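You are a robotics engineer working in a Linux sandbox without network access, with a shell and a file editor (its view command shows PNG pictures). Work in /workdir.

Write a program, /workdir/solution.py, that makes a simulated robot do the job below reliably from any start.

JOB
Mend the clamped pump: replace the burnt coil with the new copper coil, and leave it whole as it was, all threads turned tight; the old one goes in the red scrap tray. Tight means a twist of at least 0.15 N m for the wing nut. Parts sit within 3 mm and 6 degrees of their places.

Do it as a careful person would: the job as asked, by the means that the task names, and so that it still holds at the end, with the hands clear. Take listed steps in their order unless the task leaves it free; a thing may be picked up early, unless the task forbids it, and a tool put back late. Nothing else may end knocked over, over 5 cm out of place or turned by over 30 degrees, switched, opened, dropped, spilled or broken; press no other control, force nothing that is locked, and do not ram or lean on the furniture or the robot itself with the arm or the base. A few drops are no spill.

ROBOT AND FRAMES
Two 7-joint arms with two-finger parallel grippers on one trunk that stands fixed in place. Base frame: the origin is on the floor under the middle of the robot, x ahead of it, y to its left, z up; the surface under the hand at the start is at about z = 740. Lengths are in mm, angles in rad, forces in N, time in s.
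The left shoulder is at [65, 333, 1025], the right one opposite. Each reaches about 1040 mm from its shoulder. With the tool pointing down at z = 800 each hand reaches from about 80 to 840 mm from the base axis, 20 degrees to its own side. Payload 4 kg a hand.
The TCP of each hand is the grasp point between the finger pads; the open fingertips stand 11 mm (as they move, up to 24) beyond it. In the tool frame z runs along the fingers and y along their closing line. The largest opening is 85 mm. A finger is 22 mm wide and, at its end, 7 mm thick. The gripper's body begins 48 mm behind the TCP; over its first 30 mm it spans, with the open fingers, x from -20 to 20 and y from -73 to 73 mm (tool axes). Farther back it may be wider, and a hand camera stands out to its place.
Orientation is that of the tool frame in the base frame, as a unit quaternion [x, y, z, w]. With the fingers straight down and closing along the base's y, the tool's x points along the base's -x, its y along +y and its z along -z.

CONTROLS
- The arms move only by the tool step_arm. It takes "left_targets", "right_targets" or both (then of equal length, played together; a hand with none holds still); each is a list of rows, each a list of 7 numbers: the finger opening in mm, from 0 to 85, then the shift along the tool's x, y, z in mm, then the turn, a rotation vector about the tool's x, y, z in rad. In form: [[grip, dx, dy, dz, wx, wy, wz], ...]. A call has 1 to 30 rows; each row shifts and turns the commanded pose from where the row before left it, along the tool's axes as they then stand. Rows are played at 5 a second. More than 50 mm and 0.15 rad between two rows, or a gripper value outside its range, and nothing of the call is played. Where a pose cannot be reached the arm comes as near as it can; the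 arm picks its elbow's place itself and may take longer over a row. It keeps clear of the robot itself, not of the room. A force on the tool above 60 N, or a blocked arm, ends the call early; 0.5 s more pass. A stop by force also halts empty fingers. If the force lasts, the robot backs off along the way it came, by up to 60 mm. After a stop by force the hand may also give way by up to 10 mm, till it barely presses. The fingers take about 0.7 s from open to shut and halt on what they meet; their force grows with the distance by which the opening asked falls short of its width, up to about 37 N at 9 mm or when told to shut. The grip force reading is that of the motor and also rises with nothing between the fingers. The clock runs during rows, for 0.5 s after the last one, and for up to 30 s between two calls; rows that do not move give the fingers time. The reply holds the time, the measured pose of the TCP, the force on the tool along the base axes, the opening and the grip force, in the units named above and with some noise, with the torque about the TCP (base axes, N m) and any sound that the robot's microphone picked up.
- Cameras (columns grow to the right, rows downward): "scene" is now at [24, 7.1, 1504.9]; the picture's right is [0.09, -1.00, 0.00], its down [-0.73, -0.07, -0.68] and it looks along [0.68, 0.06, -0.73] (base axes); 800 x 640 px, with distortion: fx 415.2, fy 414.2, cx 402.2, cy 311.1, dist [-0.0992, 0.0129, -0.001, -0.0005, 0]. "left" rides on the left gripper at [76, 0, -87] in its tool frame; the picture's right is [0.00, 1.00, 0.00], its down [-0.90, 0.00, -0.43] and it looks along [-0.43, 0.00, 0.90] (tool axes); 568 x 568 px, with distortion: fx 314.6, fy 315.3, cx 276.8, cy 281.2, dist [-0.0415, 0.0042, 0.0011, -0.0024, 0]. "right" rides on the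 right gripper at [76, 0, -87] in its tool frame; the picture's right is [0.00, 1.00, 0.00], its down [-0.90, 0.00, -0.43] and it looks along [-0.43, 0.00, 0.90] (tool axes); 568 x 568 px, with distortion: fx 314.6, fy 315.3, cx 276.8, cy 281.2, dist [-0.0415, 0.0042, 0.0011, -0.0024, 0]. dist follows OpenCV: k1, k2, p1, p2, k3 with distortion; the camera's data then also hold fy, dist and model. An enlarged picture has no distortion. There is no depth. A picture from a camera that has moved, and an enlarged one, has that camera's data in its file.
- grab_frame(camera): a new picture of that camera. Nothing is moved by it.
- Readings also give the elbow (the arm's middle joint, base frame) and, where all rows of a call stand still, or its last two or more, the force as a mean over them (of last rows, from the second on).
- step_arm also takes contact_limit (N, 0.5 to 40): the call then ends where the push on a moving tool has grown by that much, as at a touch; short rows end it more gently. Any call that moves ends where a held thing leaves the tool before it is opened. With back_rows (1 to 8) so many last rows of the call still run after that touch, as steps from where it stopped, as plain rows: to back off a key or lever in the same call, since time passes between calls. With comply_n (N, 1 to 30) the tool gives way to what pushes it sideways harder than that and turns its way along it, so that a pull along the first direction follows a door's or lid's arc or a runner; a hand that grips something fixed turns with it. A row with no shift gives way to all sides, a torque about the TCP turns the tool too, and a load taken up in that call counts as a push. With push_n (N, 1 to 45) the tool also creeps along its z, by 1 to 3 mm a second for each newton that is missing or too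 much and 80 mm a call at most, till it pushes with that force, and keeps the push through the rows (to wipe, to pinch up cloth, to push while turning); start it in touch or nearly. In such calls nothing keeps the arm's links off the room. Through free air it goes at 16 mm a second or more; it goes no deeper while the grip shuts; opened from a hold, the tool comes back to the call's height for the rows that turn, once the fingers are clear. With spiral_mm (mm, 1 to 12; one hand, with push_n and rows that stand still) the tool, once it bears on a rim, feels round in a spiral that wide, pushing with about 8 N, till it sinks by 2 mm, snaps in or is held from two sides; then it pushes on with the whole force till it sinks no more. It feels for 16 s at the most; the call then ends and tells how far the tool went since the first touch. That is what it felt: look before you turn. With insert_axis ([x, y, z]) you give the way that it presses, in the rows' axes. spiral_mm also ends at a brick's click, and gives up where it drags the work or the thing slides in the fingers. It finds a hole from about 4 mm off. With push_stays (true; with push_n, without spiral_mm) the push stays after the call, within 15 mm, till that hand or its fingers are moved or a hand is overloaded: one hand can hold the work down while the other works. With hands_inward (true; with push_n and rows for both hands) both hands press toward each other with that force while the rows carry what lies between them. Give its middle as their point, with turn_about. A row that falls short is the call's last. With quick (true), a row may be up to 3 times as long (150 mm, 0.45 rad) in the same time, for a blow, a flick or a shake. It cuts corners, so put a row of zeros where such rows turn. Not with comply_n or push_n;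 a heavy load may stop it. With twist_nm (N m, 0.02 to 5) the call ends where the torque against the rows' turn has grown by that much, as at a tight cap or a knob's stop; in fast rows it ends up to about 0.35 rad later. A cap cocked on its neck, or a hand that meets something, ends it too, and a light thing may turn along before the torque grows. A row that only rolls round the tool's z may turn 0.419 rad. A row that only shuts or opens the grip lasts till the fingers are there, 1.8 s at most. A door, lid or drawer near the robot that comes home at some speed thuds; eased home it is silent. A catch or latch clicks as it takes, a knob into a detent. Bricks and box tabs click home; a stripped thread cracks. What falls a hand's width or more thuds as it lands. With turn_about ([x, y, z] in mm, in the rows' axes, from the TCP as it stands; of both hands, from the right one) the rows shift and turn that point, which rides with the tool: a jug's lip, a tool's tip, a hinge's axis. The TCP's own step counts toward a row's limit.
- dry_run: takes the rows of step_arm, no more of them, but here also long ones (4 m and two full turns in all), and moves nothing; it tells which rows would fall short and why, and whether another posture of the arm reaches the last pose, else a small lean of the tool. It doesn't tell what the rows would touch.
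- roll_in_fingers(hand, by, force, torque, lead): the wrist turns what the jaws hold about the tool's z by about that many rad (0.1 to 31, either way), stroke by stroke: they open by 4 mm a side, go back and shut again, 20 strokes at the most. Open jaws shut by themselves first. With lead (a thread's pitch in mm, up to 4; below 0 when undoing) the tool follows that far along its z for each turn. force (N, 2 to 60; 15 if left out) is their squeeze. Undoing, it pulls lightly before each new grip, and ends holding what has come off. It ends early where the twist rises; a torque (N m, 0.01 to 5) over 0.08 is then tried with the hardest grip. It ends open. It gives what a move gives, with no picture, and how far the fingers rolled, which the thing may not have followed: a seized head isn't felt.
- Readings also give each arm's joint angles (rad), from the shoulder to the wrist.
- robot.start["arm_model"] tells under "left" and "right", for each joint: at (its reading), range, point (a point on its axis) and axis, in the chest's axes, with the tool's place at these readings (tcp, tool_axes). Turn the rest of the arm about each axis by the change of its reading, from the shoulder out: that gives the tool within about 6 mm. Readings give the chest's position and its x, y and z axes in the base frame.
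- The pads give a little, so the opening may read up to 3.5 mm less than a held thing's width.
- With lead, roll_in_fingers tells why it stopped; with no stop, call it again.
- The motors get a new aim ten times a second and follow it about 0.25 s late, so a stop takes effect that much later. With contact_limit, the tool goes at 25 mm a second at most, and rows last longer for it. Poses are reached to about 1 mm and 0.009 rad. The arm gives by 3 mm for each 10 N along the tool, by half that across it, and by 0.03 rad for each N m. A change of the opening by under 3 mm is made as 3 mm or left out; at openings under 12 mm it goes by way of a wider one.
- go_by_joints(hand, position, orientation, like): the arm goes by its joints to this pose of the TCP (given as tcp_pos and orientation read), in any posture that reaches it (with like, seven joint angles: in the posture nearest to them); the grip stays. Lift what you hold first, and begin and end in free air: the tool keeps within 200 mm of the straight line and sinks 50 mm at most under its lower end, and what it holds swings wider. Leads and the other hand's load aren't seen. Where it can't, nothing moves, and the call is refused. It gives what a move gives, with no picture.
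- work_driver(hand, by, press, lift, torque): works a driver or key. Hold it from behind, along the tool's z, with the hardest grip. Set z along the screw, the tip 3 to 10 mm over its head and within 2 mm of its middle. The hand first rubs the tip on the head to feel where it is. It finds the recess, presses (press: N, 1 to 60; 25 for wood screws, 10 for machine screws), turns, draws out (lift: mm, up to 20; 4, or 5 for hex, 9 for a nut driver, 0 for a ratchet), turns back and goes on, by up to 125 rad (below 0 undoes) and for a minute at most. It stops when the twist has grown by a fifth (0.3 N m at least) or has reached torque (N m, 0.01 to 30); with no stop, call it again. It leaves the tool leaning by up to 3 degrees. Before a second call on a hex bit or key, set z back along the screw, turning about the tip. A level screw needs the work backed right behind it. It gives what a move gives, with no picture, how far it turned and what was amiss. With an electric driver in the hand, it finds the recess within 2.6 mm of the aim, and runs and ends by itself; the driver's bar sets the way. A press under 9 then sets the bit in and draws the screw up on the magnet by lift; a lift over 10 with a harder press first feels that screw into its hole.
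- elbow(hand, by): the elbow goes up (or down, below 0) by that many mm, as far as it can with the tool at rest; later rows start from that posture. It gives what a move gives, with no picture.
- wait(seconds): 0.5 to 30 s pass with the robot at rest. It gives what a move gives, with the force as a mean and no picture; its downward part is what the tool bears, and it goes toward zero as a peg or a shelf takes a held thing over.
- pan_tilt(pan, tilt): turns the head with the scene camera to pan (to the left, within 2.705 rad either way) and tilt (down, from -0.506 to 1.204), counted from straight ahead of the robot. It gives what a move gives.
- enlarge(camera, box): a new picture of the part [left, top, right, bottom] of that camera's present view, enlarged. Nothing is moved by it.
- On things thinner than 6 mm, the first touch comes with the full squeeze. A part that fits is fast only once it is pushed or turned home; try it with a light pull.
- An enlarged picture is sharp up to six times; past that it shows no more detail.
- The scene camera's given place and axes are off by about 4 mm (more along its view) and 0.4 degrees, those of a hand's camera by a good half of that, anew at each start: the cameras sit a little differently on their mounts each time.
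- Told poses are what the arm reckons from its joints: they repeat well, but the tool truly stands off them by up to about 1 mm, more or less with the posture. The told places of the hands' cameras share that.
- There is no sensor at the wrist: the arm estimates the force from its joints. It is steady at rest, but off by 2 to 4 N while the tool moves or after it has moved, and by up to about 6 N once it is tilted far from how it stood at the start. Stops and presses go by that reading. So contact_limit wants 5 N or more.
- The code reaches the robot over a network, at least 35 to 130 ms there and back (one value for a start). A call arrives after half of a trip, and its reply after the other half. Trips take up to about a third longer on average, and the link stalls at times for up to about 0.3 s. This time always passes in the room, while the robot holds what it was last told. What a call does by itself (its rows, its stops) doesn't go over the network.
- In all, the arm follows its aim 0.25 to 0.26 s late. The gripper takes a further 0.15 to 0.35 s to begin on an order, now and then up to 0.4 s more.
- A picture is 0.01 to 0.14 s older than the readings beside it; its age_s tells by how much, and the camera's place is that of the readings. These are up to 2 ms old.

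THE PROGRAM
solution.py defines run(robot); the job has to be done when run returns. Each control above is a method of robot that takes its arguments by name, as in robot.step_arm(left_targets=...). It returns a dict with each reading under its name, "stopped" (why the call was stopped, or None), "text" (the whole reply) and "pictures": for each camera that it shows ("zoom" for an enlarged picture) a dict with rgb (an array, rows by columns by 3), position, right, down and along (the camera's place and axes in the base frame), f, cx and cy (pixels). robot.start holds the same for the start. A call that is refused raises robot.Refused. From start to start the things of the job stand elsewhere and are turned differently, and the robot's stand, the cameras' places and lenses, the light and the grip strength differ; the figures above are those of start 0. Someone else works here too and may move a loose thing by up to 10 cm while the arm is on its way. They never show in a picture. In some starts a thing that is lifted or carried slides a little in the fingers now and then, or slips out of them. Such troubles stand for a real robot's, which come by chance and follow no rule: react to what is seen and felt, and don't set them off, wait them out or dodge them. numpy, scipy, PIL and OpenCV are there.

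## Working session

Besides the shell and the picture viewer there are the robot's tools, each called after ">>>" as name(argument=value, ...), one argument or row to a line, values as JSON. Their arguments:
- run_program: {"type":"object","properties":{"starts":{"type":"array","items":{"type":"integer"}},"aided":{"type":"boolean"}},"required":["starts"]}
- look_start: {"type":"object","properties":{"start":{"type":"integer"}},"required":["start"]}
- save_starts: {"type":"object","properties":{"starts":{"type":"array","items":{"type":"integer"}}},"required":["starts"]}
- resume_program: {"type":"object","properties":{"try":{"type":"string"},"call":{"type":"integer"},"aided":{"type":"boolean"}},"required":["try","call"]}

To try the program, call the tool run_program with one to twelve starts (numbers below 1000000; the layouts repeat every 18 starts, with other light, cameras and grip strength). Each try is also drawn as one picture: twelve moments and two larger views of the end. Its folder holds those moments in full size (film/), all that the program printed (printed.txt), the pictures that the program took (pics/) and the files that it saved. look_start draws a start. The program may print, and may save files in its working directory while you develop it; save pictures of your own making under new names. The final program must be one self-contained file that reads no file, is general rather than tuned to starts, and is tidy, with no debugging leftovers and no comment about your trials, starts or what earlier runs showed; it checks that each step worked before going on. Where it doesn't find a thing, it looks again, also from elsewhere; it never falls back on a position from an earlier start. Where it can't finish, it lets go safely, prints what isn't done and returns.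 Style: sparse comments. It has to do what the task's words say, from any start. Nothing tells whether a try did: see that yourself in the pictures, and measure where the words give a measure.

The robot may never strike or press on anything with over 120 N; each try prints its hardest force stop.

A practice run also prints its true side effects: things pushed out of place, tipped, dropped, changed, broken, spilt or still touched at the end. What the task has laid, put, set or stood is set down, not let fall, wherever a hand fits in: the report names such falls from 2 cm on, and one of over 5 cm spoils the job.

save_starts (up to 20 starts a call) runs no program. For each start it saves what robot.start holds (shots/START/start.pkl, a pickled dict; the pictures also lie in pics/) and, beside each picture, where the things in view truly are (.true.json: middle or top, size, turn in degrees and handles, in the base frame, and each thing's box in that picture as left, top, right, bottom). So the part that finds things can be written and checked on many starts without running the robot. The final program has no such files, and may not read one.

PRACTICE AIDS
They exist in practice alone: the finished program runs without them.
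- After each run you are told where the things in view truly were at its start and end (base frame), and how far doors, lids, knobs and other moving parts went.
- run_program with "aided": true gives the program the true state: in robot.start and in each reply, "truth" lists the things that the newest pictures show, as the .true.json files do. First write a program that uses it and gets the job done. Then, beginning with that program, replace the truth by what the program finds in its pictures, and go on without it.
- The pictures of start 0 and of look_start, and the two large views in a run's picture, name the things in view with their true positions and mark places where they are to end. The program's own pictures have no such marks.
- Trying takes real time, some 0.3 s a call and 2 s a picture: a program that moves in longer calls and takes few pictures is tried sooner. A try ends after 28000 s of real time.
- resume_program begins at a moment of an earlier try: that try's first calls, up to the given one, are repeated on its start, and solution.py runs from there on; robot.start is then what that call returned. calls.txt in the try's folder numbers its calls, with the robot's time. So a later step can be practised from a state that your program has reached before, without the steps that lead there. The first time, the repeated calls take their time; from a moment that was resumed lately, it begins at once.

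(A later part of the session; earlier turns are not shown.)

```bash
cd /workdir && wc -l src/* dev/* solution.py && cat mk.sh && cat src/1_shapes.py
```

```text
   268 src/1_shapes.py
   298 src/2_vision.py
   146 src/3_arm.py
   888 src/4_job.py
    54 dev/aid.py
    82 dev/base.py
    15 dev/col.py
   105 dev/dims.py
    44 dev/drop.py
    29 dev/e1.py
    38 dev/e2.py
    28 dev/e3.py
    41 dev/e4.py
    39 dev/e5.py
    28 dev/e6.py
    35 dev/e7.py
     4 dev/f.sh
    17 dev/geo.py
    44 dev/hunteval.py
     2 dev/lg.sh
    27 dev/lib.py
   114 dev/log.py
    15 dev/mont.py
    12 dev/res.sh
     6 dev/sub.py
     2 dev/sum.sh
    23 dev/t1.py
    21 dev/t2.py
    22 dev/t3.py
    20 dev/t4.py
    29 dev/tip.py
    77 dev/v1.py
  1758 solution.py
  4331 total
#!/bin/bash
cd /workdir
if [ "$1" = final ]; then cat src/*.py > solution.py; else cat src/*.py dev/log.py $1 > solution.py; fi
python3 -c "import runpy; runpy.run_path('solution.py')" && wc -l solution.py
"""Replace the burnt coil of the clamped pump.

Things are found by fitting wire models of them to enlarged camera pictures.
Poses are 4x4 matrices in mm; a part's origin is the middle of its underside.
"""
import contextlib
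import copy
import functools
import itertools
import operator

import cv2
import numpy as np
from scipy.spatial.transform import Rotation

PI = np.pi
X, Y, Z = np.eye(3)
inv = np.linalg.inv
norm = np.linalg.norm
rank = operator.itemgetter(0)


# ---------------------------------------------------------------- geometry

def unit(v):
    return v / np.maximum(norm(v, axis=-1, keepdims=True), 1e-9)


def wrap(angle):
    return (angle + PI) % (2 * PI) - PI


def turn(vector):
    return Rotation.from_rotvec(vector).as_matrix()


def rotvec(matrix):
    return Rotation.from_matrix(matrix[:3, :3]).as_rotvec()


def frame(point=(0, 0, 0), axes=np.eye(3)):
    pose = np.eye(4)
    pose[:3, :3], pose[:3, 3] = axes, point
    return pose


def apply(pose, points):
    return np.asarray(points, float) @ pose[:3, :3].T + pose[:3, 3]


def raised(pose, height):
    return frame(Z * height) @ pose


def nudged(pose, shift, spin, centre):
    """The pose turned about a point, then shifted, both in base axes."""
    return frame(centre + shift, turn(spin)) @ frame(-centre) @ pose


def spun(pose, angle, axis=Z):
    return nudged(pose, 0, axis * angle, pose[:3, 3])


def apart(a, b):
    """The level distance of two poses."""
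    return norm(a[:2, 3] - b[:2, 3])


def angle_about(axis, a, b):
    return np.arctan2(axis @ np.cross(a, b), a @ b)


def downward(yaw, pitch=0.0):
    """Tool axes with the fingers down; at no yaw they close along y."""
    return turn(Z * yaw) @ turn(Y * pitch) @ np.diag([-1.0, 1.0, -1.0])


def heading(pose):
    return np.arctan2(pose[1, 0] - pose[0, 1], pose[0, 0] + pose[1, 1])


def lean(pose):
    return np.arccos(np.clip(pose[2, 2], -1, 1))


def levelled(pose):
    return frame(pose[:3, 3], turn(Z * heading(pose)))


def slant(tool):
    """How far a tool is tipped about its closing line; its camera is on top where that is above zero."""
    return np.arctan2(tool[2, 0], -tool[2, 2])


def fan(reach, step):
    """Values to both sides of zero, the smallest first."""
    ticks = np.arange(-np.ceil(reach / step), np.ceil(reach / step) + 1) * step
    return ticks[np.argsort(np.abs(ticks))]


def grid(reach, step, u=X, v=Y):
    ticks = fan(reach, step)
    a, b = (m.ravel() for m in np.meshgrid(ticks, ticks))
    keep = np.hypot(a, b) <= reach + step / 2
    return np.outer(a[keep], u) + np.outer(b[keep], v)


# ------------------------------------------------------------------ shapes

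class Prism:
    """A convex outline drawn out along z; a hole has rims but no body."""

    def __init__(self, outline, z0, z1, tint=None, hole=False):
        a = np.array(outline, float)
        if np.sum(a[:, 0] * np.roll(a[:, 1], -1) - a[:, 1] * np.roll(a[:, 0], -1)) < 0:
            a = a[::-1]
        b, count = np.roll(a, -1, 0), len(a)
        side = unit(np.c_[b[:, 1] - a[:, 1], a[:, 0] - b[:, 0], np.zeros(count)])
        up = np.tile(Z, (count, 1))
        a0, b0, a1, b1 = (np.c_[q, np.full(count, z)] for z in (z0, z1) for q in (a, b))
        self.tint, self.hole = tint, hole
        self.normals = np.r_[side, [Z, -Z]]
        self.offsets = np.r_[np.sum(side * a0, 1), z1, -z0]
        # An edge is its two ends and the normals of its two faces.
        if hole:
            edges = [(a1, b1, up, up), (a0, b0, -up, -up)]
        else:
            edges = [(a1, b1, side, up), (a0, b0, side, -up), (a0, a1, side, np.roll(side, 1, 0))]
        self.edges = np.concatenate(edges, 1)

    def at(self, pose):
        other = copy.copy(self)
        other.normals = self.normals @ pose[:3, :3].T
        other.offsets = self.offsets + other.normals @ pose[:3, 3]
        other.edges = self.edges @ pose[:3, :3].T
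        other.edges[:2] += pose[:3, 3]
        return other


def box(x, y, half_x, half_y, z0, z1, tint=None, hole=False, corner=0):
    arc = np.linspace(0, PI / 2, 5 if corner else 1)
    outline = [(x + sx * (half_x - corner + corner * np.cos(t)), y + sy * (half_y - corner + corner * np.sin(t)))
               for sx, sy in ((1, 1), (-1, 1), (-1, -1), (1, -1)) for t in arc[::sx * sy]]
    return Prism(outline, z0, z1, tint, hole)


def disc(x, y, radius, z0, z1, tint=None, hole=False, sides=None):
    sides = sides or (16 if radius < 5 else 24 if radius < 12 else 40)
    t = np.arange(sides) * 2 * PI / sides
    radius *= 1 + (PI / sides) ** 2 / 3
    return Prism(np.c_[x + radius * np.cos(t), y + radius * np.sin(t)], z0, z1, tint, hole)


class Shape:
    """Prisms that form one rigid thing, with points along their edges."""

    def __init__(self, prisms, spacing=1.5):
        self.prisms = prisms
        self.solids = [p for p in prisms if not p.hole]
        a, b, first, second = np.concatenate([p.edges for p in prisms], 1)
        counts = np.maximum(1, np.round(norm(b - a, axis=1) / spacing)).astype(int)
        i = np.repeat(np.arange(len(a)), counts)
        t = np.concatenate([(np.arange(c) + 0.5) / c for c in counts])[:, None]
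        points = a[i] + t * (b - a)[i]
        buried = sum(((points @ s.normals.T - s.offsets).max(1) < -0.3) for s in self.solids) > 0
        order = np.random.default_rng(0).permutation(np.flatnonzero(~buried))
        i = i[order]
        self.points, self.tangents = points[order], unit(b - a)[i]
        self.faces = first[i], second[i]
        bend = np.sum(first[i] * second[i], 1)
        self.rounded = (bend > 0.9) & (bend < 0.9999)
        self.middle = (a.min(0) + a.max(0)) / 2
        self.radius = norm(a - self.middle, axis=1).max()

    def entry(self, origins, rays, slack=0.2):
        """For each solid, at which multiple of its ray each line enters it."""
        found = []
        for solid in self.solids:
            rate = rays @ solid.normals.T
            rate[np.abs(rate) < 1e-9] = 1e-9
            t = (solid.offsets - slack - origins @ solid.normals.T) / rate
            near = np.where(rate < 0, t, 0).max(1).clip(0)
            found.append(np.where(near < np.where(rate > 0, t, np.inf).min(1), near, np.inf))
        return np.array(found)

    def hides(self, points, eye):
        return self.entry(points, eye - points).min(0) < 1

    def facing(self, eye, most):
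        """Indices of the edge points that show from a place."""
        first, second = (np.sum((eye - self.points) * n, 1) > 0 for n in self.faces)
        i = np.flatnonzero(np.where(self.rounded, first != second, first | second))[:most]
        return i[~self.hides(self.points[i], eye)]

    def gaps(self, points):
        """Roughly, the distances of the points from the body; below zero inside it."""
        return np.min([(points @ s.normals.T - s.offsets).max(1) for s in self.solids], 0)


def joined(members):
    return Shape([p.at(pose) for shape, pose in members for p in shape.prisms], 2.0)


BOTH = (-1, 1)
ACROSS_X = frame(axes=np.c_[Y, Z, X])
ACROSS_Y = frame(axes=np.c_[X, Z, -Y])
STUD_Y, STUD_TOP, LEG_Y, PLATE = 53.0, 127.0, 21.0, 9.5

STAND = Shape(
    [box(0, 0, 54.8, 84.8, 0, PLATE, 'blue'), box(0, 0, 25.9, 62.4, PLATE, 23.5), box(0, 0, 16.8, 2, 23.5, 62)]
    + [disc(46 * s, 76 * t, 4.45, PLATE, 12.6, sides=6) for s in BOTH for t in BOTH]
    + [p for s in BOTH for p in (disc(0, STUD_Y * s, 6.35, 23.5, 96), disc(0, STUD_Y * s, 2.85, 96, 126.6),
                                 box(0, LEG_Y * s, 8.85, 6.75, 23.5, 89.7))], 2.0)


def coil_shape(flange, wire):
    return Shape([box(0, 0, 19, 17, 0, 1.8, flange), box(0, 0, 19, 17, 36.2, 38, flange),
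                  box(0, 0, 17.5, 15.6, 1.8, 36.2, wire, corner=6), box(0, 0, 9.4, 7.45, 0, 38, hole=True)], 1.0)


COIL, BURNT_COIL = coil_shape('pale', 'red'), coil_shape('dark', 'dark')
COIL_BODY = Shape([box(0, 0, 19, 17, 0, 38)])
BRIDGE = Shape(
    [box(0, 0, 16.95, 37.9, 0, 8.9, 'blue')]
    + [p for s in BOTH for p in (box(0, LEG_Y * s, 9.7, 7.8, 0, 8.9, hole=True), box(0, 27 * s, 23, 3, 4.2, 4.8))], 1.0)
RING = Shape([disc(0, 0, 26.45, 0, 7.7, 'red'), disc(0, 0, 21.15, 0, 7.75)], 1.0)
HOUSING = Shape(
    [disc(0, 0, 13.2, 0, 23.5, 'dark'), disc(0, 0, 27.8, 23.5, 31.3, 'dark'), box(0, 0, 6.9, 47, 23.5, 30.7, 'dark'),
     disc(0, 0, 5.8, 38, 52.2, 'pale')] + [p.at(frame(31.3 * Z)) for p in RING.prisms]
    + [p for s in BOTH for p in (disc(0, STUD_Y * s, 8.9, 23.5, 39, 'dark'),
                                 disc(0, STUD_Y * s, 3.35, 23.5, 39, hole=True))])
COVER = Shape(
    [disc(0, 0, 28, 0, 21.8, 'pale'), disc(0, 0, 13.9, 21.8, 46, 'pale'), disc(0, 0, 15.2, 39.5, 41.5, 'pale'),
     disc(0, 0, 10.8, 23, 46, hole=True), disc(0, 0, 24, 0, 18, hole=True),
     disc(0, 10.7, 8.5, -56, -20, 'pale').at(ACROSS_X)]
    + [p for s in BOTH for p in (box(0, 37 * s, 7, 11, 0, 5.7, 'pale'), disc(0, STUD_Y * s, 9, 0, 5.7, 'pale'),
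                                 disc(0, STUD_Y * s, 3.4, 0, 5.7, hole=True))])
NUT = Shape(
    [disc(0, 0, 6.7, 0, 9, 'pale'), disc(0, 0, 3.3, 0, 9, hole=True)]
    + [Prism([(5.1 * s, 2.5), (14 * s, 7.6), (15.15 * s, 18), (9.3 * s, 18), (5.1 * s, 9)], -1.5, 1.5).at(ACROSS_Y)
       for s in BOTH], 0.6)
TRAY_FLOOR = 4.0
TRAY = Shape([box(0, 0, 65, 50, 2, 34.3, 'red', corner=8), box(0, 0, 62.4, 47.4, 2, 34.3, hole=True, corner=6)], 2.5)
TRAY_WALLS = Shape([box(0, 0, 65, 50, 0, TRAY_FLOOR)]
                   + [p for s in BOTH for p in (box(63 * s, 0, 2, 50, 0, 35), box(0, 48 * s, 65, 2, 0, 35))], 5.0)


def fingertip(opening):
    """How far the fingertips stand beyond the TCP; they swing out as they shut."""
    return np.sqrt(57.5 ** 2 - (opening / 2 - 5.7) ** 2) - 33


@functools.lru_cache(None)
def hand_shape(opening, whole=True):
    """The gripper in the tool frame; whole, with its camera and the wrist."""
    tip, half = fingertip(opening), opening / 2
    prisms = [box(0, 0, 20, 37, -100, -48 if whole else -58)]
    if whole:
        prisms += [disc(0, 0, 42, -140, -78, sides=16), disc(0, 0, 48, -300, -140, sides=16),
                   box(80, 0, 22, 20, -120, -76), box(50, 0, 25, 48, -185, -140)]
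    for s in BOTH:
        finger = [(half + 7, tip - 8), (half + 12, tip - 12), (half + 18, tip - 40), (half + 31, tip - 55),
                  (half + 31, tip - 68), (half + 1, tip - 55), (half + 1, tip - 37)]
        link = [(half + 1, tip - 42), (half + 12, tip - 42), (half + 31, -80), (7, -80)]
        prisms += [box(0, s * (half + 3.5), 11, 3.5, tip - 37.5, tip),
                   Prism(np.array(finger) * [s, 1], -13.5, 13.5).at(ACROSS_X),
                   Prism(np.array(link) * [s, 1], -20, 20).at(ACROSS_X)]
    return Shape(prisms, 5.0)
```

```bash
cd /workdir && cat src/2_vision.py
```

```text
# ------------------------------------------------------------------ vision

def chroma(rgb):
    """Redness, blueness and lightness of colours."""
    r, g, b = np.moveaxis(rgb.astype(np.float32) + 4, -1, 0)
    return np.log(r / g), np.log(b / g), g


def tinted(rgb, tint):
    redness, blueness, light = chroma(rgb)
    warmth = redness - blueness
    if tint == 'red':
        return (redness > 0.33) & (light > 20)
    if tint == 'blue':
        return (warmth < -0.06) & (redness < 0.02) & (blueness > 0)
    if tint == 'pale':
        return (np.abs(warmth) < 0.24) & (redness > -0.2) & (light > 55)
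    return (light < 60) | ((light < 150) & (warmth < 0.24))


def white_balance(rgb):
    """The gains that make the lightest things in a picture grey."""
    pixels = cv2.blur(np.asarray(rgb), (3, 3)).reshape(-1, 3)
    pixels = pixels[pixels.max(1) < 250]
    white = np.median(pixels[pixels.min(1) >= np.percentile(pixels.min(1), 98)], 0)
    return np.clip(white[1] / white, 0.85, 1.2)


def camera_pose(picture):
    return frame(picture['position'], np.c_[picture['right'], picture['down'], picture['along']])


class Shot:
    """An undistorted picture, its camera, and the known things that may hide others."""

    def __init__(self, picture, mount, gains=1.0, blockers=()):
        self.rgb = np.uint8(np.minimum(np.asarray(picture['rgb']) * gains, 255))
        self.f, self.centre = picture['f'], np.array([picture['cx'], picture['cy']])
        self.told = camera_pose(picture)
        self.pose = self.told @ mount
        self.blockers = list(blockers)
        self.size = np.array(self.rgb.shape[1::-1])
        self.tone = np.sqrt(self.rgb.astype(np.float32) * 255)
        self.smooth = cv2.GaussianBlur(self.tone, (0, 0), 1.0)

    @property
    def eye(self):
        return self.pose[:3, 3]

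    def project(self, points):
        local = apply(inv(self.pose), points)
        return self.centre + self.f * local[..., :2] / np.maximum(local[..., 2:], 1)

    def rays(self, uv):
        return np.c_[(uv - self.centre) / self.f, np.ones(len(uv))] @ self.pose[:3, :3].T

    def inside(self, uv, border=3):
        return ((uv >= border) & (uv < self.size - border)).all(-1)

    def scale(self, point):
        """Pixels to the mm at a point."""
        return self.f / max((point - self.eye) @ self.pose[:3, 2], 10)

    def sample(self, image, uv):
        uv = uv.astype(np.float32)
        return cv2.remap(image, uv[..., 0], uv[..., 1], cv2.INTER_LINEAR, borderMode=cv2.BORDER_REPLICATE)

    def blocked(self, points, others=()):
        hidden = np.zeros(len(points), bool)
        for shape, pose in [*self.blockers, *others]:
            back = inv(pose)
            hidden |= shape.hides(apply(back, points), apply(back, self.eye))
        return hidden

    def outline(self, shape, pose, others=(), most=1500):
        """The visible edge points of a thing, their pixels and the edges' normals there."""
        i = shape.facing(apply(inv(pose), self.eye), most)
        points, tangents = apply(pose, shape.points[i]), shape.tangents[i] @ pose[:3, :3].T
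        uv = self.project(points)
        along = self.project(points + 0.1 * tangents) - uv
        clear = ~self.blocked(points, others)
        keep = clear & self.inside(uv) & (norm(along, axis=1) > 0.02 * self.scale(apply(pose, shape.middle)))
        keep &= clear.sum() > 0.3 * len(clear)  # a sliver would fit anywhere
        return points[keep], uv[keep], unit(along[keep])[:, ::-1] * [1, -1]

    def edges_near(self, uv, normals, reach):
        """How far along each normal an edge lies, and how clear it is (0 to 1)."""
        steps = np.arange(-np.ceil(reach) - 1, np.ceil(reach) + 1.1, 0.5)
        line = uv[:, None] + steps[:, None] * normals[:, None]
        tangents = normals[:, None, ::-1] * [1, -1]
        left, mid, right = (self.sample(self.smooth, line + a * tangents) for a in (-1.5, 0, 1.5))
        profile = (left + mid + right) / 3
        across = norm(profile[:, 2:] - profile[:, :-2], axis=2)
        lengthwise = norm(right - left, axis=2)[:, 2:-2] / 3
        inner, steps = across[:, 1:-1], steps[2:-2]
        peak = (inner >= across[:, 2:]) & (inner > across[:, :-2]) & (inner > 2 * lengthwise) & (inner > 2.5)
        merit = peak * np.minimum(inner, 20) * np.exp(-(1.3 * steps / reach) ** 2)
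        i, j = np.arange(len(uv)), merit.argmax(1)
        a, b, c = across[i, j], across[i, j + 1], across[i, j + 2]
        offset = steps[j] + np.clip(0.25 * (a - c) / np.minimum(a - 2 * b + c, -1e-6), -0.5, 0.5)
        return offset, peak[i, j] * np.minimum(b / 10, 1)

    def edge_maps(self, shrink):
        """How much each pixel of a shrunk copy looks like an edge, for eight directions."""
        small = cv2.resize(self.tone, None, fx=shrink, fy=shrink, interpolation=cv2.INTER_AREA)
        small = cv2.GaussianBlur(small, (0, 0), 0.7)
        gx, gy = (cv2.Sobel(small, cv2.CV_32F, a, 1 - a) / 8 for a in (1, 0))
        total = (gx * gx + gy * gy).sum(2) + 1e-6
        maps = []
        for angle in np.arange(8) * PI / 8:
            energy = ((np.cos(angle) * gx + np.sin(angle) * gy) ** 2).sum(2).astype(np.float32)
            response = energy / (energy + 25) * (energy / total) ** 4
            response = (response + cv2.dilate(response, np.ones((3, 3)))) / 2
            maps.append(np.pad(response - 0.6 * cv2.GaussianBlur(response, (0, 0), 6), 1))
        return np.array(maps)

    def tint_share(self, shape, pose, others=()):
        """The share of a thing's visible surface that has the colour it should."""
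        middle = apply(pose, shape.middle)
        uv = self.project(middle) + grid(1, 0.06)[:, :2] * shape.radius * self.scale(middle)
        uv = uv[self.inside(uv)]
        if not len(uv):
            return 0.0
        rays, back = self.rays(uv), inv(pose)
        t = shape.entry(apply(back, self.eye)[None], rays @ back[:3, :3].T, 0.6)
        hit = np.flatnonzero(np.isfinite(t.min(0)))
        hit = hit[~self.blocked(self.eye + rays[hit] * t.min(0)[hit, None], others)]
        tints = np.array([s.tint or '' for s in shape.solids])[t.argmin(0)[hit]]
        rgb = self.rgb[uv[hit, 1].astype(int), uv[hit, 0].astype(int)]
        good = sum(tinted(rgb[tints == name], name).sum() for name in set(tints) - {''})
        return good / (np.sum(tints != '') + 3)


def scan(shot, shape, poses, shifts, step, others=(), keep=4):
    """The best few of all the poses at all the shifts, judged by the picture's edges."""
    shrink = min(1.0, 1.6 / (step * shot.scale(apply(poses[0], shape.middle))))
    maps = shot.edge_maps(shrink)
    rows, cols = maps.shape[1:]
    moves = (shifts @ shot.pose[:3, :3]).astype(np.float32)
    found = []
    for pose in poses:
        points, _, normals = shot.outline(shape, pose, others, 320)
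        if len(points) < 12:
            continue
        way = np.round(np.arctan2(normals[:, 1], normals[:, 0]) * 8 / PI).astype(int) % 8
        x, y, z = (apply(inv(shot.pose), points).astype(np.float32)[:, None] + moves).transpose(2, 0, 1)
        u, v = (np.clip(a / z * (shot.f * shrink) + np.float32((c + 0.5) * shrink + 1), 0, top - 1).astype(np.int32)
                for a, c, top in ((x, shot.centre[0], cols), (y, shot.centre[1], rows)))
        weight = 1 / (np.bincount(way)[way] + len(way) / 8)  # one long edge must not outvote the rest
        score = weight.astype(np.float32) @ maps[way[:, None], v, u] * len(way) / (len(way) + 20)
        found.append((score.max(), frame(shifts[score.argmax()]) @ pose))
    best = []
    for _, pose in sorted(found, key=rank, reverse=True):
        probe = shape.points[:30]
        if all(norm(apply(pose, probe) - apply(other, probe), axis=1).mean() > 1.5 * step for other in best):
            best.append(pose)
            if len(best) == keep:
                break
    return best


def pull(shot, shape, pose, reach, others=()):
    """Edge points, their misfit in pixels, its weight, and its change with a shift of the point."""
    points, uv, normals = shot.outline(shape, pose, others)
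    if not len(points):
        return points, np.zeros(0), np.zeros(0), points
    reach = max(2.0, reach * shot.scale(apply(pose, shape.middle)))
    offset, clarity = shot.edges_near(uv, normals, reach)
    x, y, z = apply(inv(shot.pose), points).T
    slope = np.c_[normals, -(normals[:, 0] * x + normals[:, 1] * y) / z] * (shot.f / z)[:, None]
    return points, offset, clarity / (1 + (2.5 * offset / reach) ** 2) / 9, slope @ shot.pose[:3, :3].T


def refine(shot, shape, pose, play, reach, others=(), axes=np.eye(3)):
    """Fit a pose to the edges; play is how freely it may shift and turn along the axes."""
    spread = np.kron(np.eye(2), axes) * np.asarray(play, float)
    start, centre, state = pose, apply(pose, shape.middle), np.zeros(6)
    for share in (1, 0.8, 0.6, 0.4, 0.3, 0.2):
        points, offset, weight, slope = pull(shot, shape, pose, reach * share, others)
        rate = np.c_[slope, np.cross(points - apply(pose, shape.middle), slope)] @ spread
        state += np.linalg.solve(rate.T @ (rate * weight[:, None]) + np.eye(6), rate.T @ (weight * offset) - state)
        pose = nudged(start, *np.split(spread @ state, 2), centre)
    return pose


def agreement(shot, shape, pose, others=()):
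    """The share of a thing's edges that the picture shows where the pose puts them; all directions count alike."""
    _, uv, normals = shot.outline(shape, pose, others)
    if not len(uv):
        return 0.0
    near = max(1.2, 0.35 * shot.scale(apply(pose, shape.middle)))
    offset, clarity = shot.edges_near(uv, normals, 1.5 * near)
    shown = normals.T * np.minimum(2 * clarity, 1) * (np.abs(offset) < near)
    return np.sqrt(abs(np.linalg.det(shown @ normals @ inv(normals.T @ normals + 10 * np.eye(2)))))


def cuts_into(shape, pose, others):
    return any(np.mean(body.gaps(apply(inv(at) @ pose, shape.points[:300])) < -2) > 0.05 for body, at in others)


def match(shot, shape, poses, shifts, step, play, others=(), axes=np.eye(3), keep=4):
    """The merit and the pose of the best fit of a thing near the poses, of which the first is the likeliest."""
    best = (0.0, poses[0])
    for pose in [poses[0], *scan(shot, shape, poses, shifts, step, others, keep)]:
        pose = refine(shot, shape, pose, play, 1.5 * step, others, axes)
        merit = agreement(shot, shape, pose, others) * min(1.0, 0.3 + 1.4 * shot.tint_share(shape, pose, others))
        if merit > best[0] and not cuts_into(shape, pose, others):
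            best = (merit, pose)
    return best


def calibrate(shots, shape, pose):
    """Fit a hand camera's mount and a thing's pose to several shots of the thing."""
    spread = np.r_[2.5, 2.5, 3.5, [0.005] * 3, 8, 8, 3, 0.0005, 0.0005, 0.03, [0.4] * 3 * len(shots)]
    state, start, mount = np.zeros(len(spread)), pose, np.eye(4)
    for reach in (5, 4, 3, 3, 2.5, 2, 1.5, 1.5, 1, 1, 0.7, 0.5, 0.4):
        stiffness, force = np.eye(len(state)), -state
        for k, shot in enumerate(shots):
            points, offset, weight, slope = pull(shot, shape, pose, reach)
            rate = np.zeros((len(points), len(state)))
            rate[:, :3] = -slope @ shot.pose[:3, :3]
            rate[:, 3:6] = -np.cross(points - shot.eye, slope) @ shot.pose[:3, :3]
            rate[:, 6:12] = np.c_[slope, np.cross(points - pose[:3, 3], slope)]
            rate[:, 12 + 3 * k:15 + 3 * k] = -slope
            rate *= spread
            stiffness = stiffness + rate.T @ (rate * weight[:, None])
            force = force + rate.T @ (weight * offset)
        state = state + np.linalg.solve(stiffness, force)
        value = np.split(state * spread, len(state) // 3)
        mount, pose = frame(value[0], turn(value[1])), nudged(start, value[2], value[3], start[:3, 3])
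        for shot, sag in zip(shots, value[4:]):
            shot.pose = frame(sag) @ shot.told @ mount
    return mount, pose


class Plan:
    """A picture redrawn as a view of the bench from above."""

    CELL = 2.5
    POINTS = np.stack(np.meshgrid(np.arange(150, 950, CELL), np.arange(-650, 750, CELL), indexing='ij'), -1)

    def __init__(self, shot, height):
        uv = shot.project(np.dstack([self.POINTS, np.full(self.POINTS.shape[:2], height)]))
        self.shown = shot.inside(uv)
        self.rgb = shot.sample(cv2.GaussianBlur(shot.rgb, (0, 0), 0.8), uv)

    @classmethod
    def cells(cls, points):
        """The rows and columns in which points lie."""
        index = np.round((points[..., :2] - cls.POINTS[0, 0]) / cls.CELL).astype(int)
        return tuple(np.clip(index, 0, np.array(cls.POINTS.shape[:2]) - 1).T)

    def patches(self, mask, size, least):
        """The middles of the places where the mask is dense, the densest first."""
        cells = max(3, int(size / self.CELL) | 1)
        density = cv2.GaussianBlur((mask & self.shown).astype(np.float32), (0, 0), cells / 3)
        peaks = (density >= cv2.dilate(density, np.ones((cells, cells)))) & (density > least)
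        places = []
        for place in self.POINTS[peaks][np.argsort(-density[peaks])]:
            if all(norm(place - other) > size / 2 for other in places):
                places.append(place)
        return places

    def bare(self, around):
        """Where nothing but the bench top shows."""
        redness, blueness, light = chroma(cv2.GaussianBlur(self.rgb, (0, 0), 1.0))
        near = self.shown & (norm(self.POINTS - around[:2], axis=2) < 350) & (redness > 0.05)
        plain = self.shown & (light > 0.45 * np.median(light[near]))
        for channel, slack in ((redness, 0.09), (blueness, 0.11)):
            plain &= np.abs(channel - np.median(channel[near])) < slack
        shade = np.log(light)
        return plain & (np.abs(shade - cv2.GaussianBlur(shade, (0, 0), 3.0)) < 0.06)


class Camera:
    """One of the robot's cameras; its mount is the error of the place that it is told to have."""

    def __init__(self, robot, name):
        picture = robot.start['pictures'][name]
        self.robot, self.name = robot, name
        self.f, self.centre = picture['f'], np.array([picture['cx'], picture['cy']])
        self.size = np.array(np.shape(picture['rgb'])[1::-1])
        self.pose, self.mount, self.gains = camera_pose(picture), np.eye(4), white_balance(picture['rgb'])

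    def shot(self, point=None, radius=None, blockers=()):
        """The whole view, or the part of it around a point."""
        corner, size = np.zeros(2), self.size
        if point is not None:
            local = apply(inv(self.pose @ self.mount), point)
            scale = self.f / max(local[2], 30)
            size = np.full(2, np.clip(2 * radius * scale, self.size.min() / 6, self.size.min()))
            corner = np.clip(self.centre + scale * local[:2] - size / 2, 0, self.size - size)
        reply = self.robot.enlarge(camera=self.name, box=[int(v) for v in (*corner, *(corner + size))])
        shot = Shot(reply['pictures']['zoom'], self.mount, self.gains, blockers)
        self.pose = shot.told
        return shot
```

```bash
cd /workdir && cat src/3_arm.py
```

```text
# -------------------------------------------------------------------- arms

UPPER_ARM, FOREARM, WRIST, REACH = 420.8, 314.3, 309.5, 730.0
HAND_CAMERA = frame((76, 0, -87), np.c_[Y, (-0.902, 0, -0.431), (-0.431, 0, 0.902)])
STILL = [np.zeros(6)]


class Failure(Exception):
    """The job can't go on."""


class Mishap(Exception):
    """A step went wrong in a way that another attempt may mend."""


class Arm:
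    def __init__(self, robot, side):
        self.robot, self.side, self.sign = robot, side, 1 if side == 'left' else -1
        base = robot.start['arm_model'][side]['point'][0]
        self.shoulder = np.array(robot.start['chest position']) + [base[0], base[1], 0]
        self.camera, self.calibrated = Camera(robot, side), False
        self.opening, self.load, self.resting = 85.0, None, False
        self.read(robot.start)

    def read(self, reply):
        axes = Rotation.from_quat(reply[self.side + '_orientation']).as_matrix()
        self.pose = frame(reply[self.side + '_tcp_pos'], axes)
        self.camera.pose = self.pose @ HAND_CAMERA
        self.width, self.moment = reply[self.side + '_grip_width'], np.array(reply[self.side + '_moment'])
        self.joints = np.array(reply[self.side + '_joint angles'])
        if self.load:
            self.load.pose = self.pose @ self.load.in_hand
            if self.width < 0.5 * self.load.grip.width:
                part, self.load = self.load, None
                part.place = None
                raise Mishap(f'the {part.name} slipped out of the fingers')

    def body(self):
        return hand_shape(round(min(self.width, 85)), False), self.pose

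    def wrist(self, pose):
        return pose[:3, 3] - WRIST * pose[:3, 2] - self.shoulder

    def bearing(self, pose):
        return np.arctan2(*self.wrist(pose)[1::-1])

    def posture(self, pose):
        """The joint angles for a pose with the elbow up, or None where there are none."""
        wrist, bearing, tool = self.wrist(pose), self.bearing(pose), pose[:3, 2]
        span = norm(wrist)
        if not 290 < span < REACH:
            return None
        bend = np.arccos((span ** 2 - UPPER_ARM ** 2 - FOREARM ** 2) / (2 * UPPER_ARM * FOREARM))
        lift = np.arccos(wrist[2] / span) - np.arctan2(FOREARM * np.sin(bend), UPPER_ARM + FOREARM * np.cos(bend))
        ahead, hinge = np.array([[np.cos(bearing), np.sin(bearing), 0], [-np.sin(bearing), np.cos(bearing), 0]])
        forearm = ahead * np.sin(lift + bend) + Z * np.cos(lift + bend)
        pivot = unit(np.cross(forearm, tool))
        swivel, nod = angle_about(forearm, hinge, pivot), np.arccos(forearm @ tool)
        roll = angle_about(tool, pivot, -pose[:3, 1])
        if abs(swivel) > 1.7 or not 0.3 < nod < 1.97 or abs(roll) > 2.85:
            return None
        return np.array([-self.sign * bearing, lift, 0, bend, self.sign * swivel, nod, self.sign * roll])

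    def within_reach(self, pose):
        """The pose, drawn level toward the shoulder as far as it has to be."""
        wrist = self.wrist(pose)
        excess = norm(wrist[:2]) - np.sqrt(max((REACH - 2) ** 2 - wrist[2] ** 2, 0))
        return frame(-max(excess, 0) * unit(wrist * [1, 1, 0])) @ pose

    def toward(self, pose, vector):
        """The pose shifted by as much of the vector as stays within reach."""
        for share in np.linspace(1, 0, 41):
            if norm(self.wrist(pose) + share * vector) < REACH:
                break
        return frame(share * vector) @ pose

    def play(self, rows, **options):
        """Play rows of shifts and turns; tells why they were cut short, if they were."""
        for i in range(0, len(rows), 30):
            targets = [[float(v) for v in (self.opening, *row)] for row in rows[i:i + 30]]
            reply = self.robot.step_arm(**{self.side + '_targets': targets}, **options)
            self.read(reply)
            if reply['stopped']:
                return reply['stopped']
        return None

    def rows_to(self, target, step):
        """A straight way to a pose, turning round the way that the wrist allows."""
        axes, shift = self.pose[:3, :3], target[:3, 3] - self.pose[:3, 3]
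        normal = np.cross(axes[:, 2], target[:3, 2])
        swing = unit(normal) * np.arctan2(norm(normal), axes[:, 2] @ target[:3, 2])
        roll = angle_about(target[:3, 2], turn(swing) @ axes[:, 0], target[:3, 0])
        joints = self.posture(target)
        if joints is not None:
            wanted = self.sign * (joints[6] - self.joints[6]) + self.bearing(self.pose) - self.bearing(target)
            roll = wanted + wrap(roll - wanted)
        count = int(max(1, np.ceil(norm(shift) / step), np.ceil((norm(swing) + abs(roll)) / 0.145)))
        way = [turn(swing * t) @ axes @ turn(Z * roll * t) for t in np.linspace(0, 1, count + 1)]
        return [np.r_[a.T @ shift / count, rotvec(a.T @ b)] for a, b in zip(way, way[1:])]

    def rows_by(self, vector, step):
        count = int(max(1, np.ceil(norm(vector) / step)))
        return [np.r_[vector @ self.pose[:3, :3] / count, 0, 0, 0]] * count

    @staticmethod
    def rows_round(angle, step=0.4):
        count = int(max(1, np.ceil(abs(angle) / step)))
        return [np.r_[0, 0, 0, 0, 0, angle / count]] * count

    def error(self, target):
        """How far the tool is from a pose, counting a turn by what it does to a held part."""
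        return norm(target[:3, 3] - self.pose[:3, 3]) + 30 * norm(rotvec(inv(self.pose) @ target))

    def move(self, target, step=40.0, **options):
        self.resting = False
        if self.play(self.rows_to(target, step), **options):
            raise Mishap(f'the {self.side} hand met something on its way')

    def settle(self, target, tolerance=0.7, **options):
        for _ in range(4):
            if self.error(target) > tolerance:
                self.move(target, 10.0, **options)
        if self.error(target) > 5:
            raise Mishap(f'the {self.side} hand fell short of its aim')

    def open_to(self, opening):
        if opening != self.opening:
            self.opening, self.load = opening, None
            self.play(STILL)

    def back_off(self):
        self.move(self.toward(self.pose, -70 * self.pose[:3, 2]), 15.0)

    def jump(self, target):
        """Go by the joints, high in free air, so that the elbow ends up."""
        joints = self.posture(target)
        self.resting = False
        self.read(self.robot.go_by_joints(
            hand=self.side, position=target[:3, 3].tolist(), like=None if joints is None else joints.tolist(),
            orientation=Rotation.from_matrix(target[:3, :3]).as_quat().tolist()))

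    def facing(self, point, roll):
        """The upright tool pose at a point with the wrist rolled so far from its middle."""
        return frame(point, downward(self.bearing(frame(point, downward(0))) + PI - roll))
```

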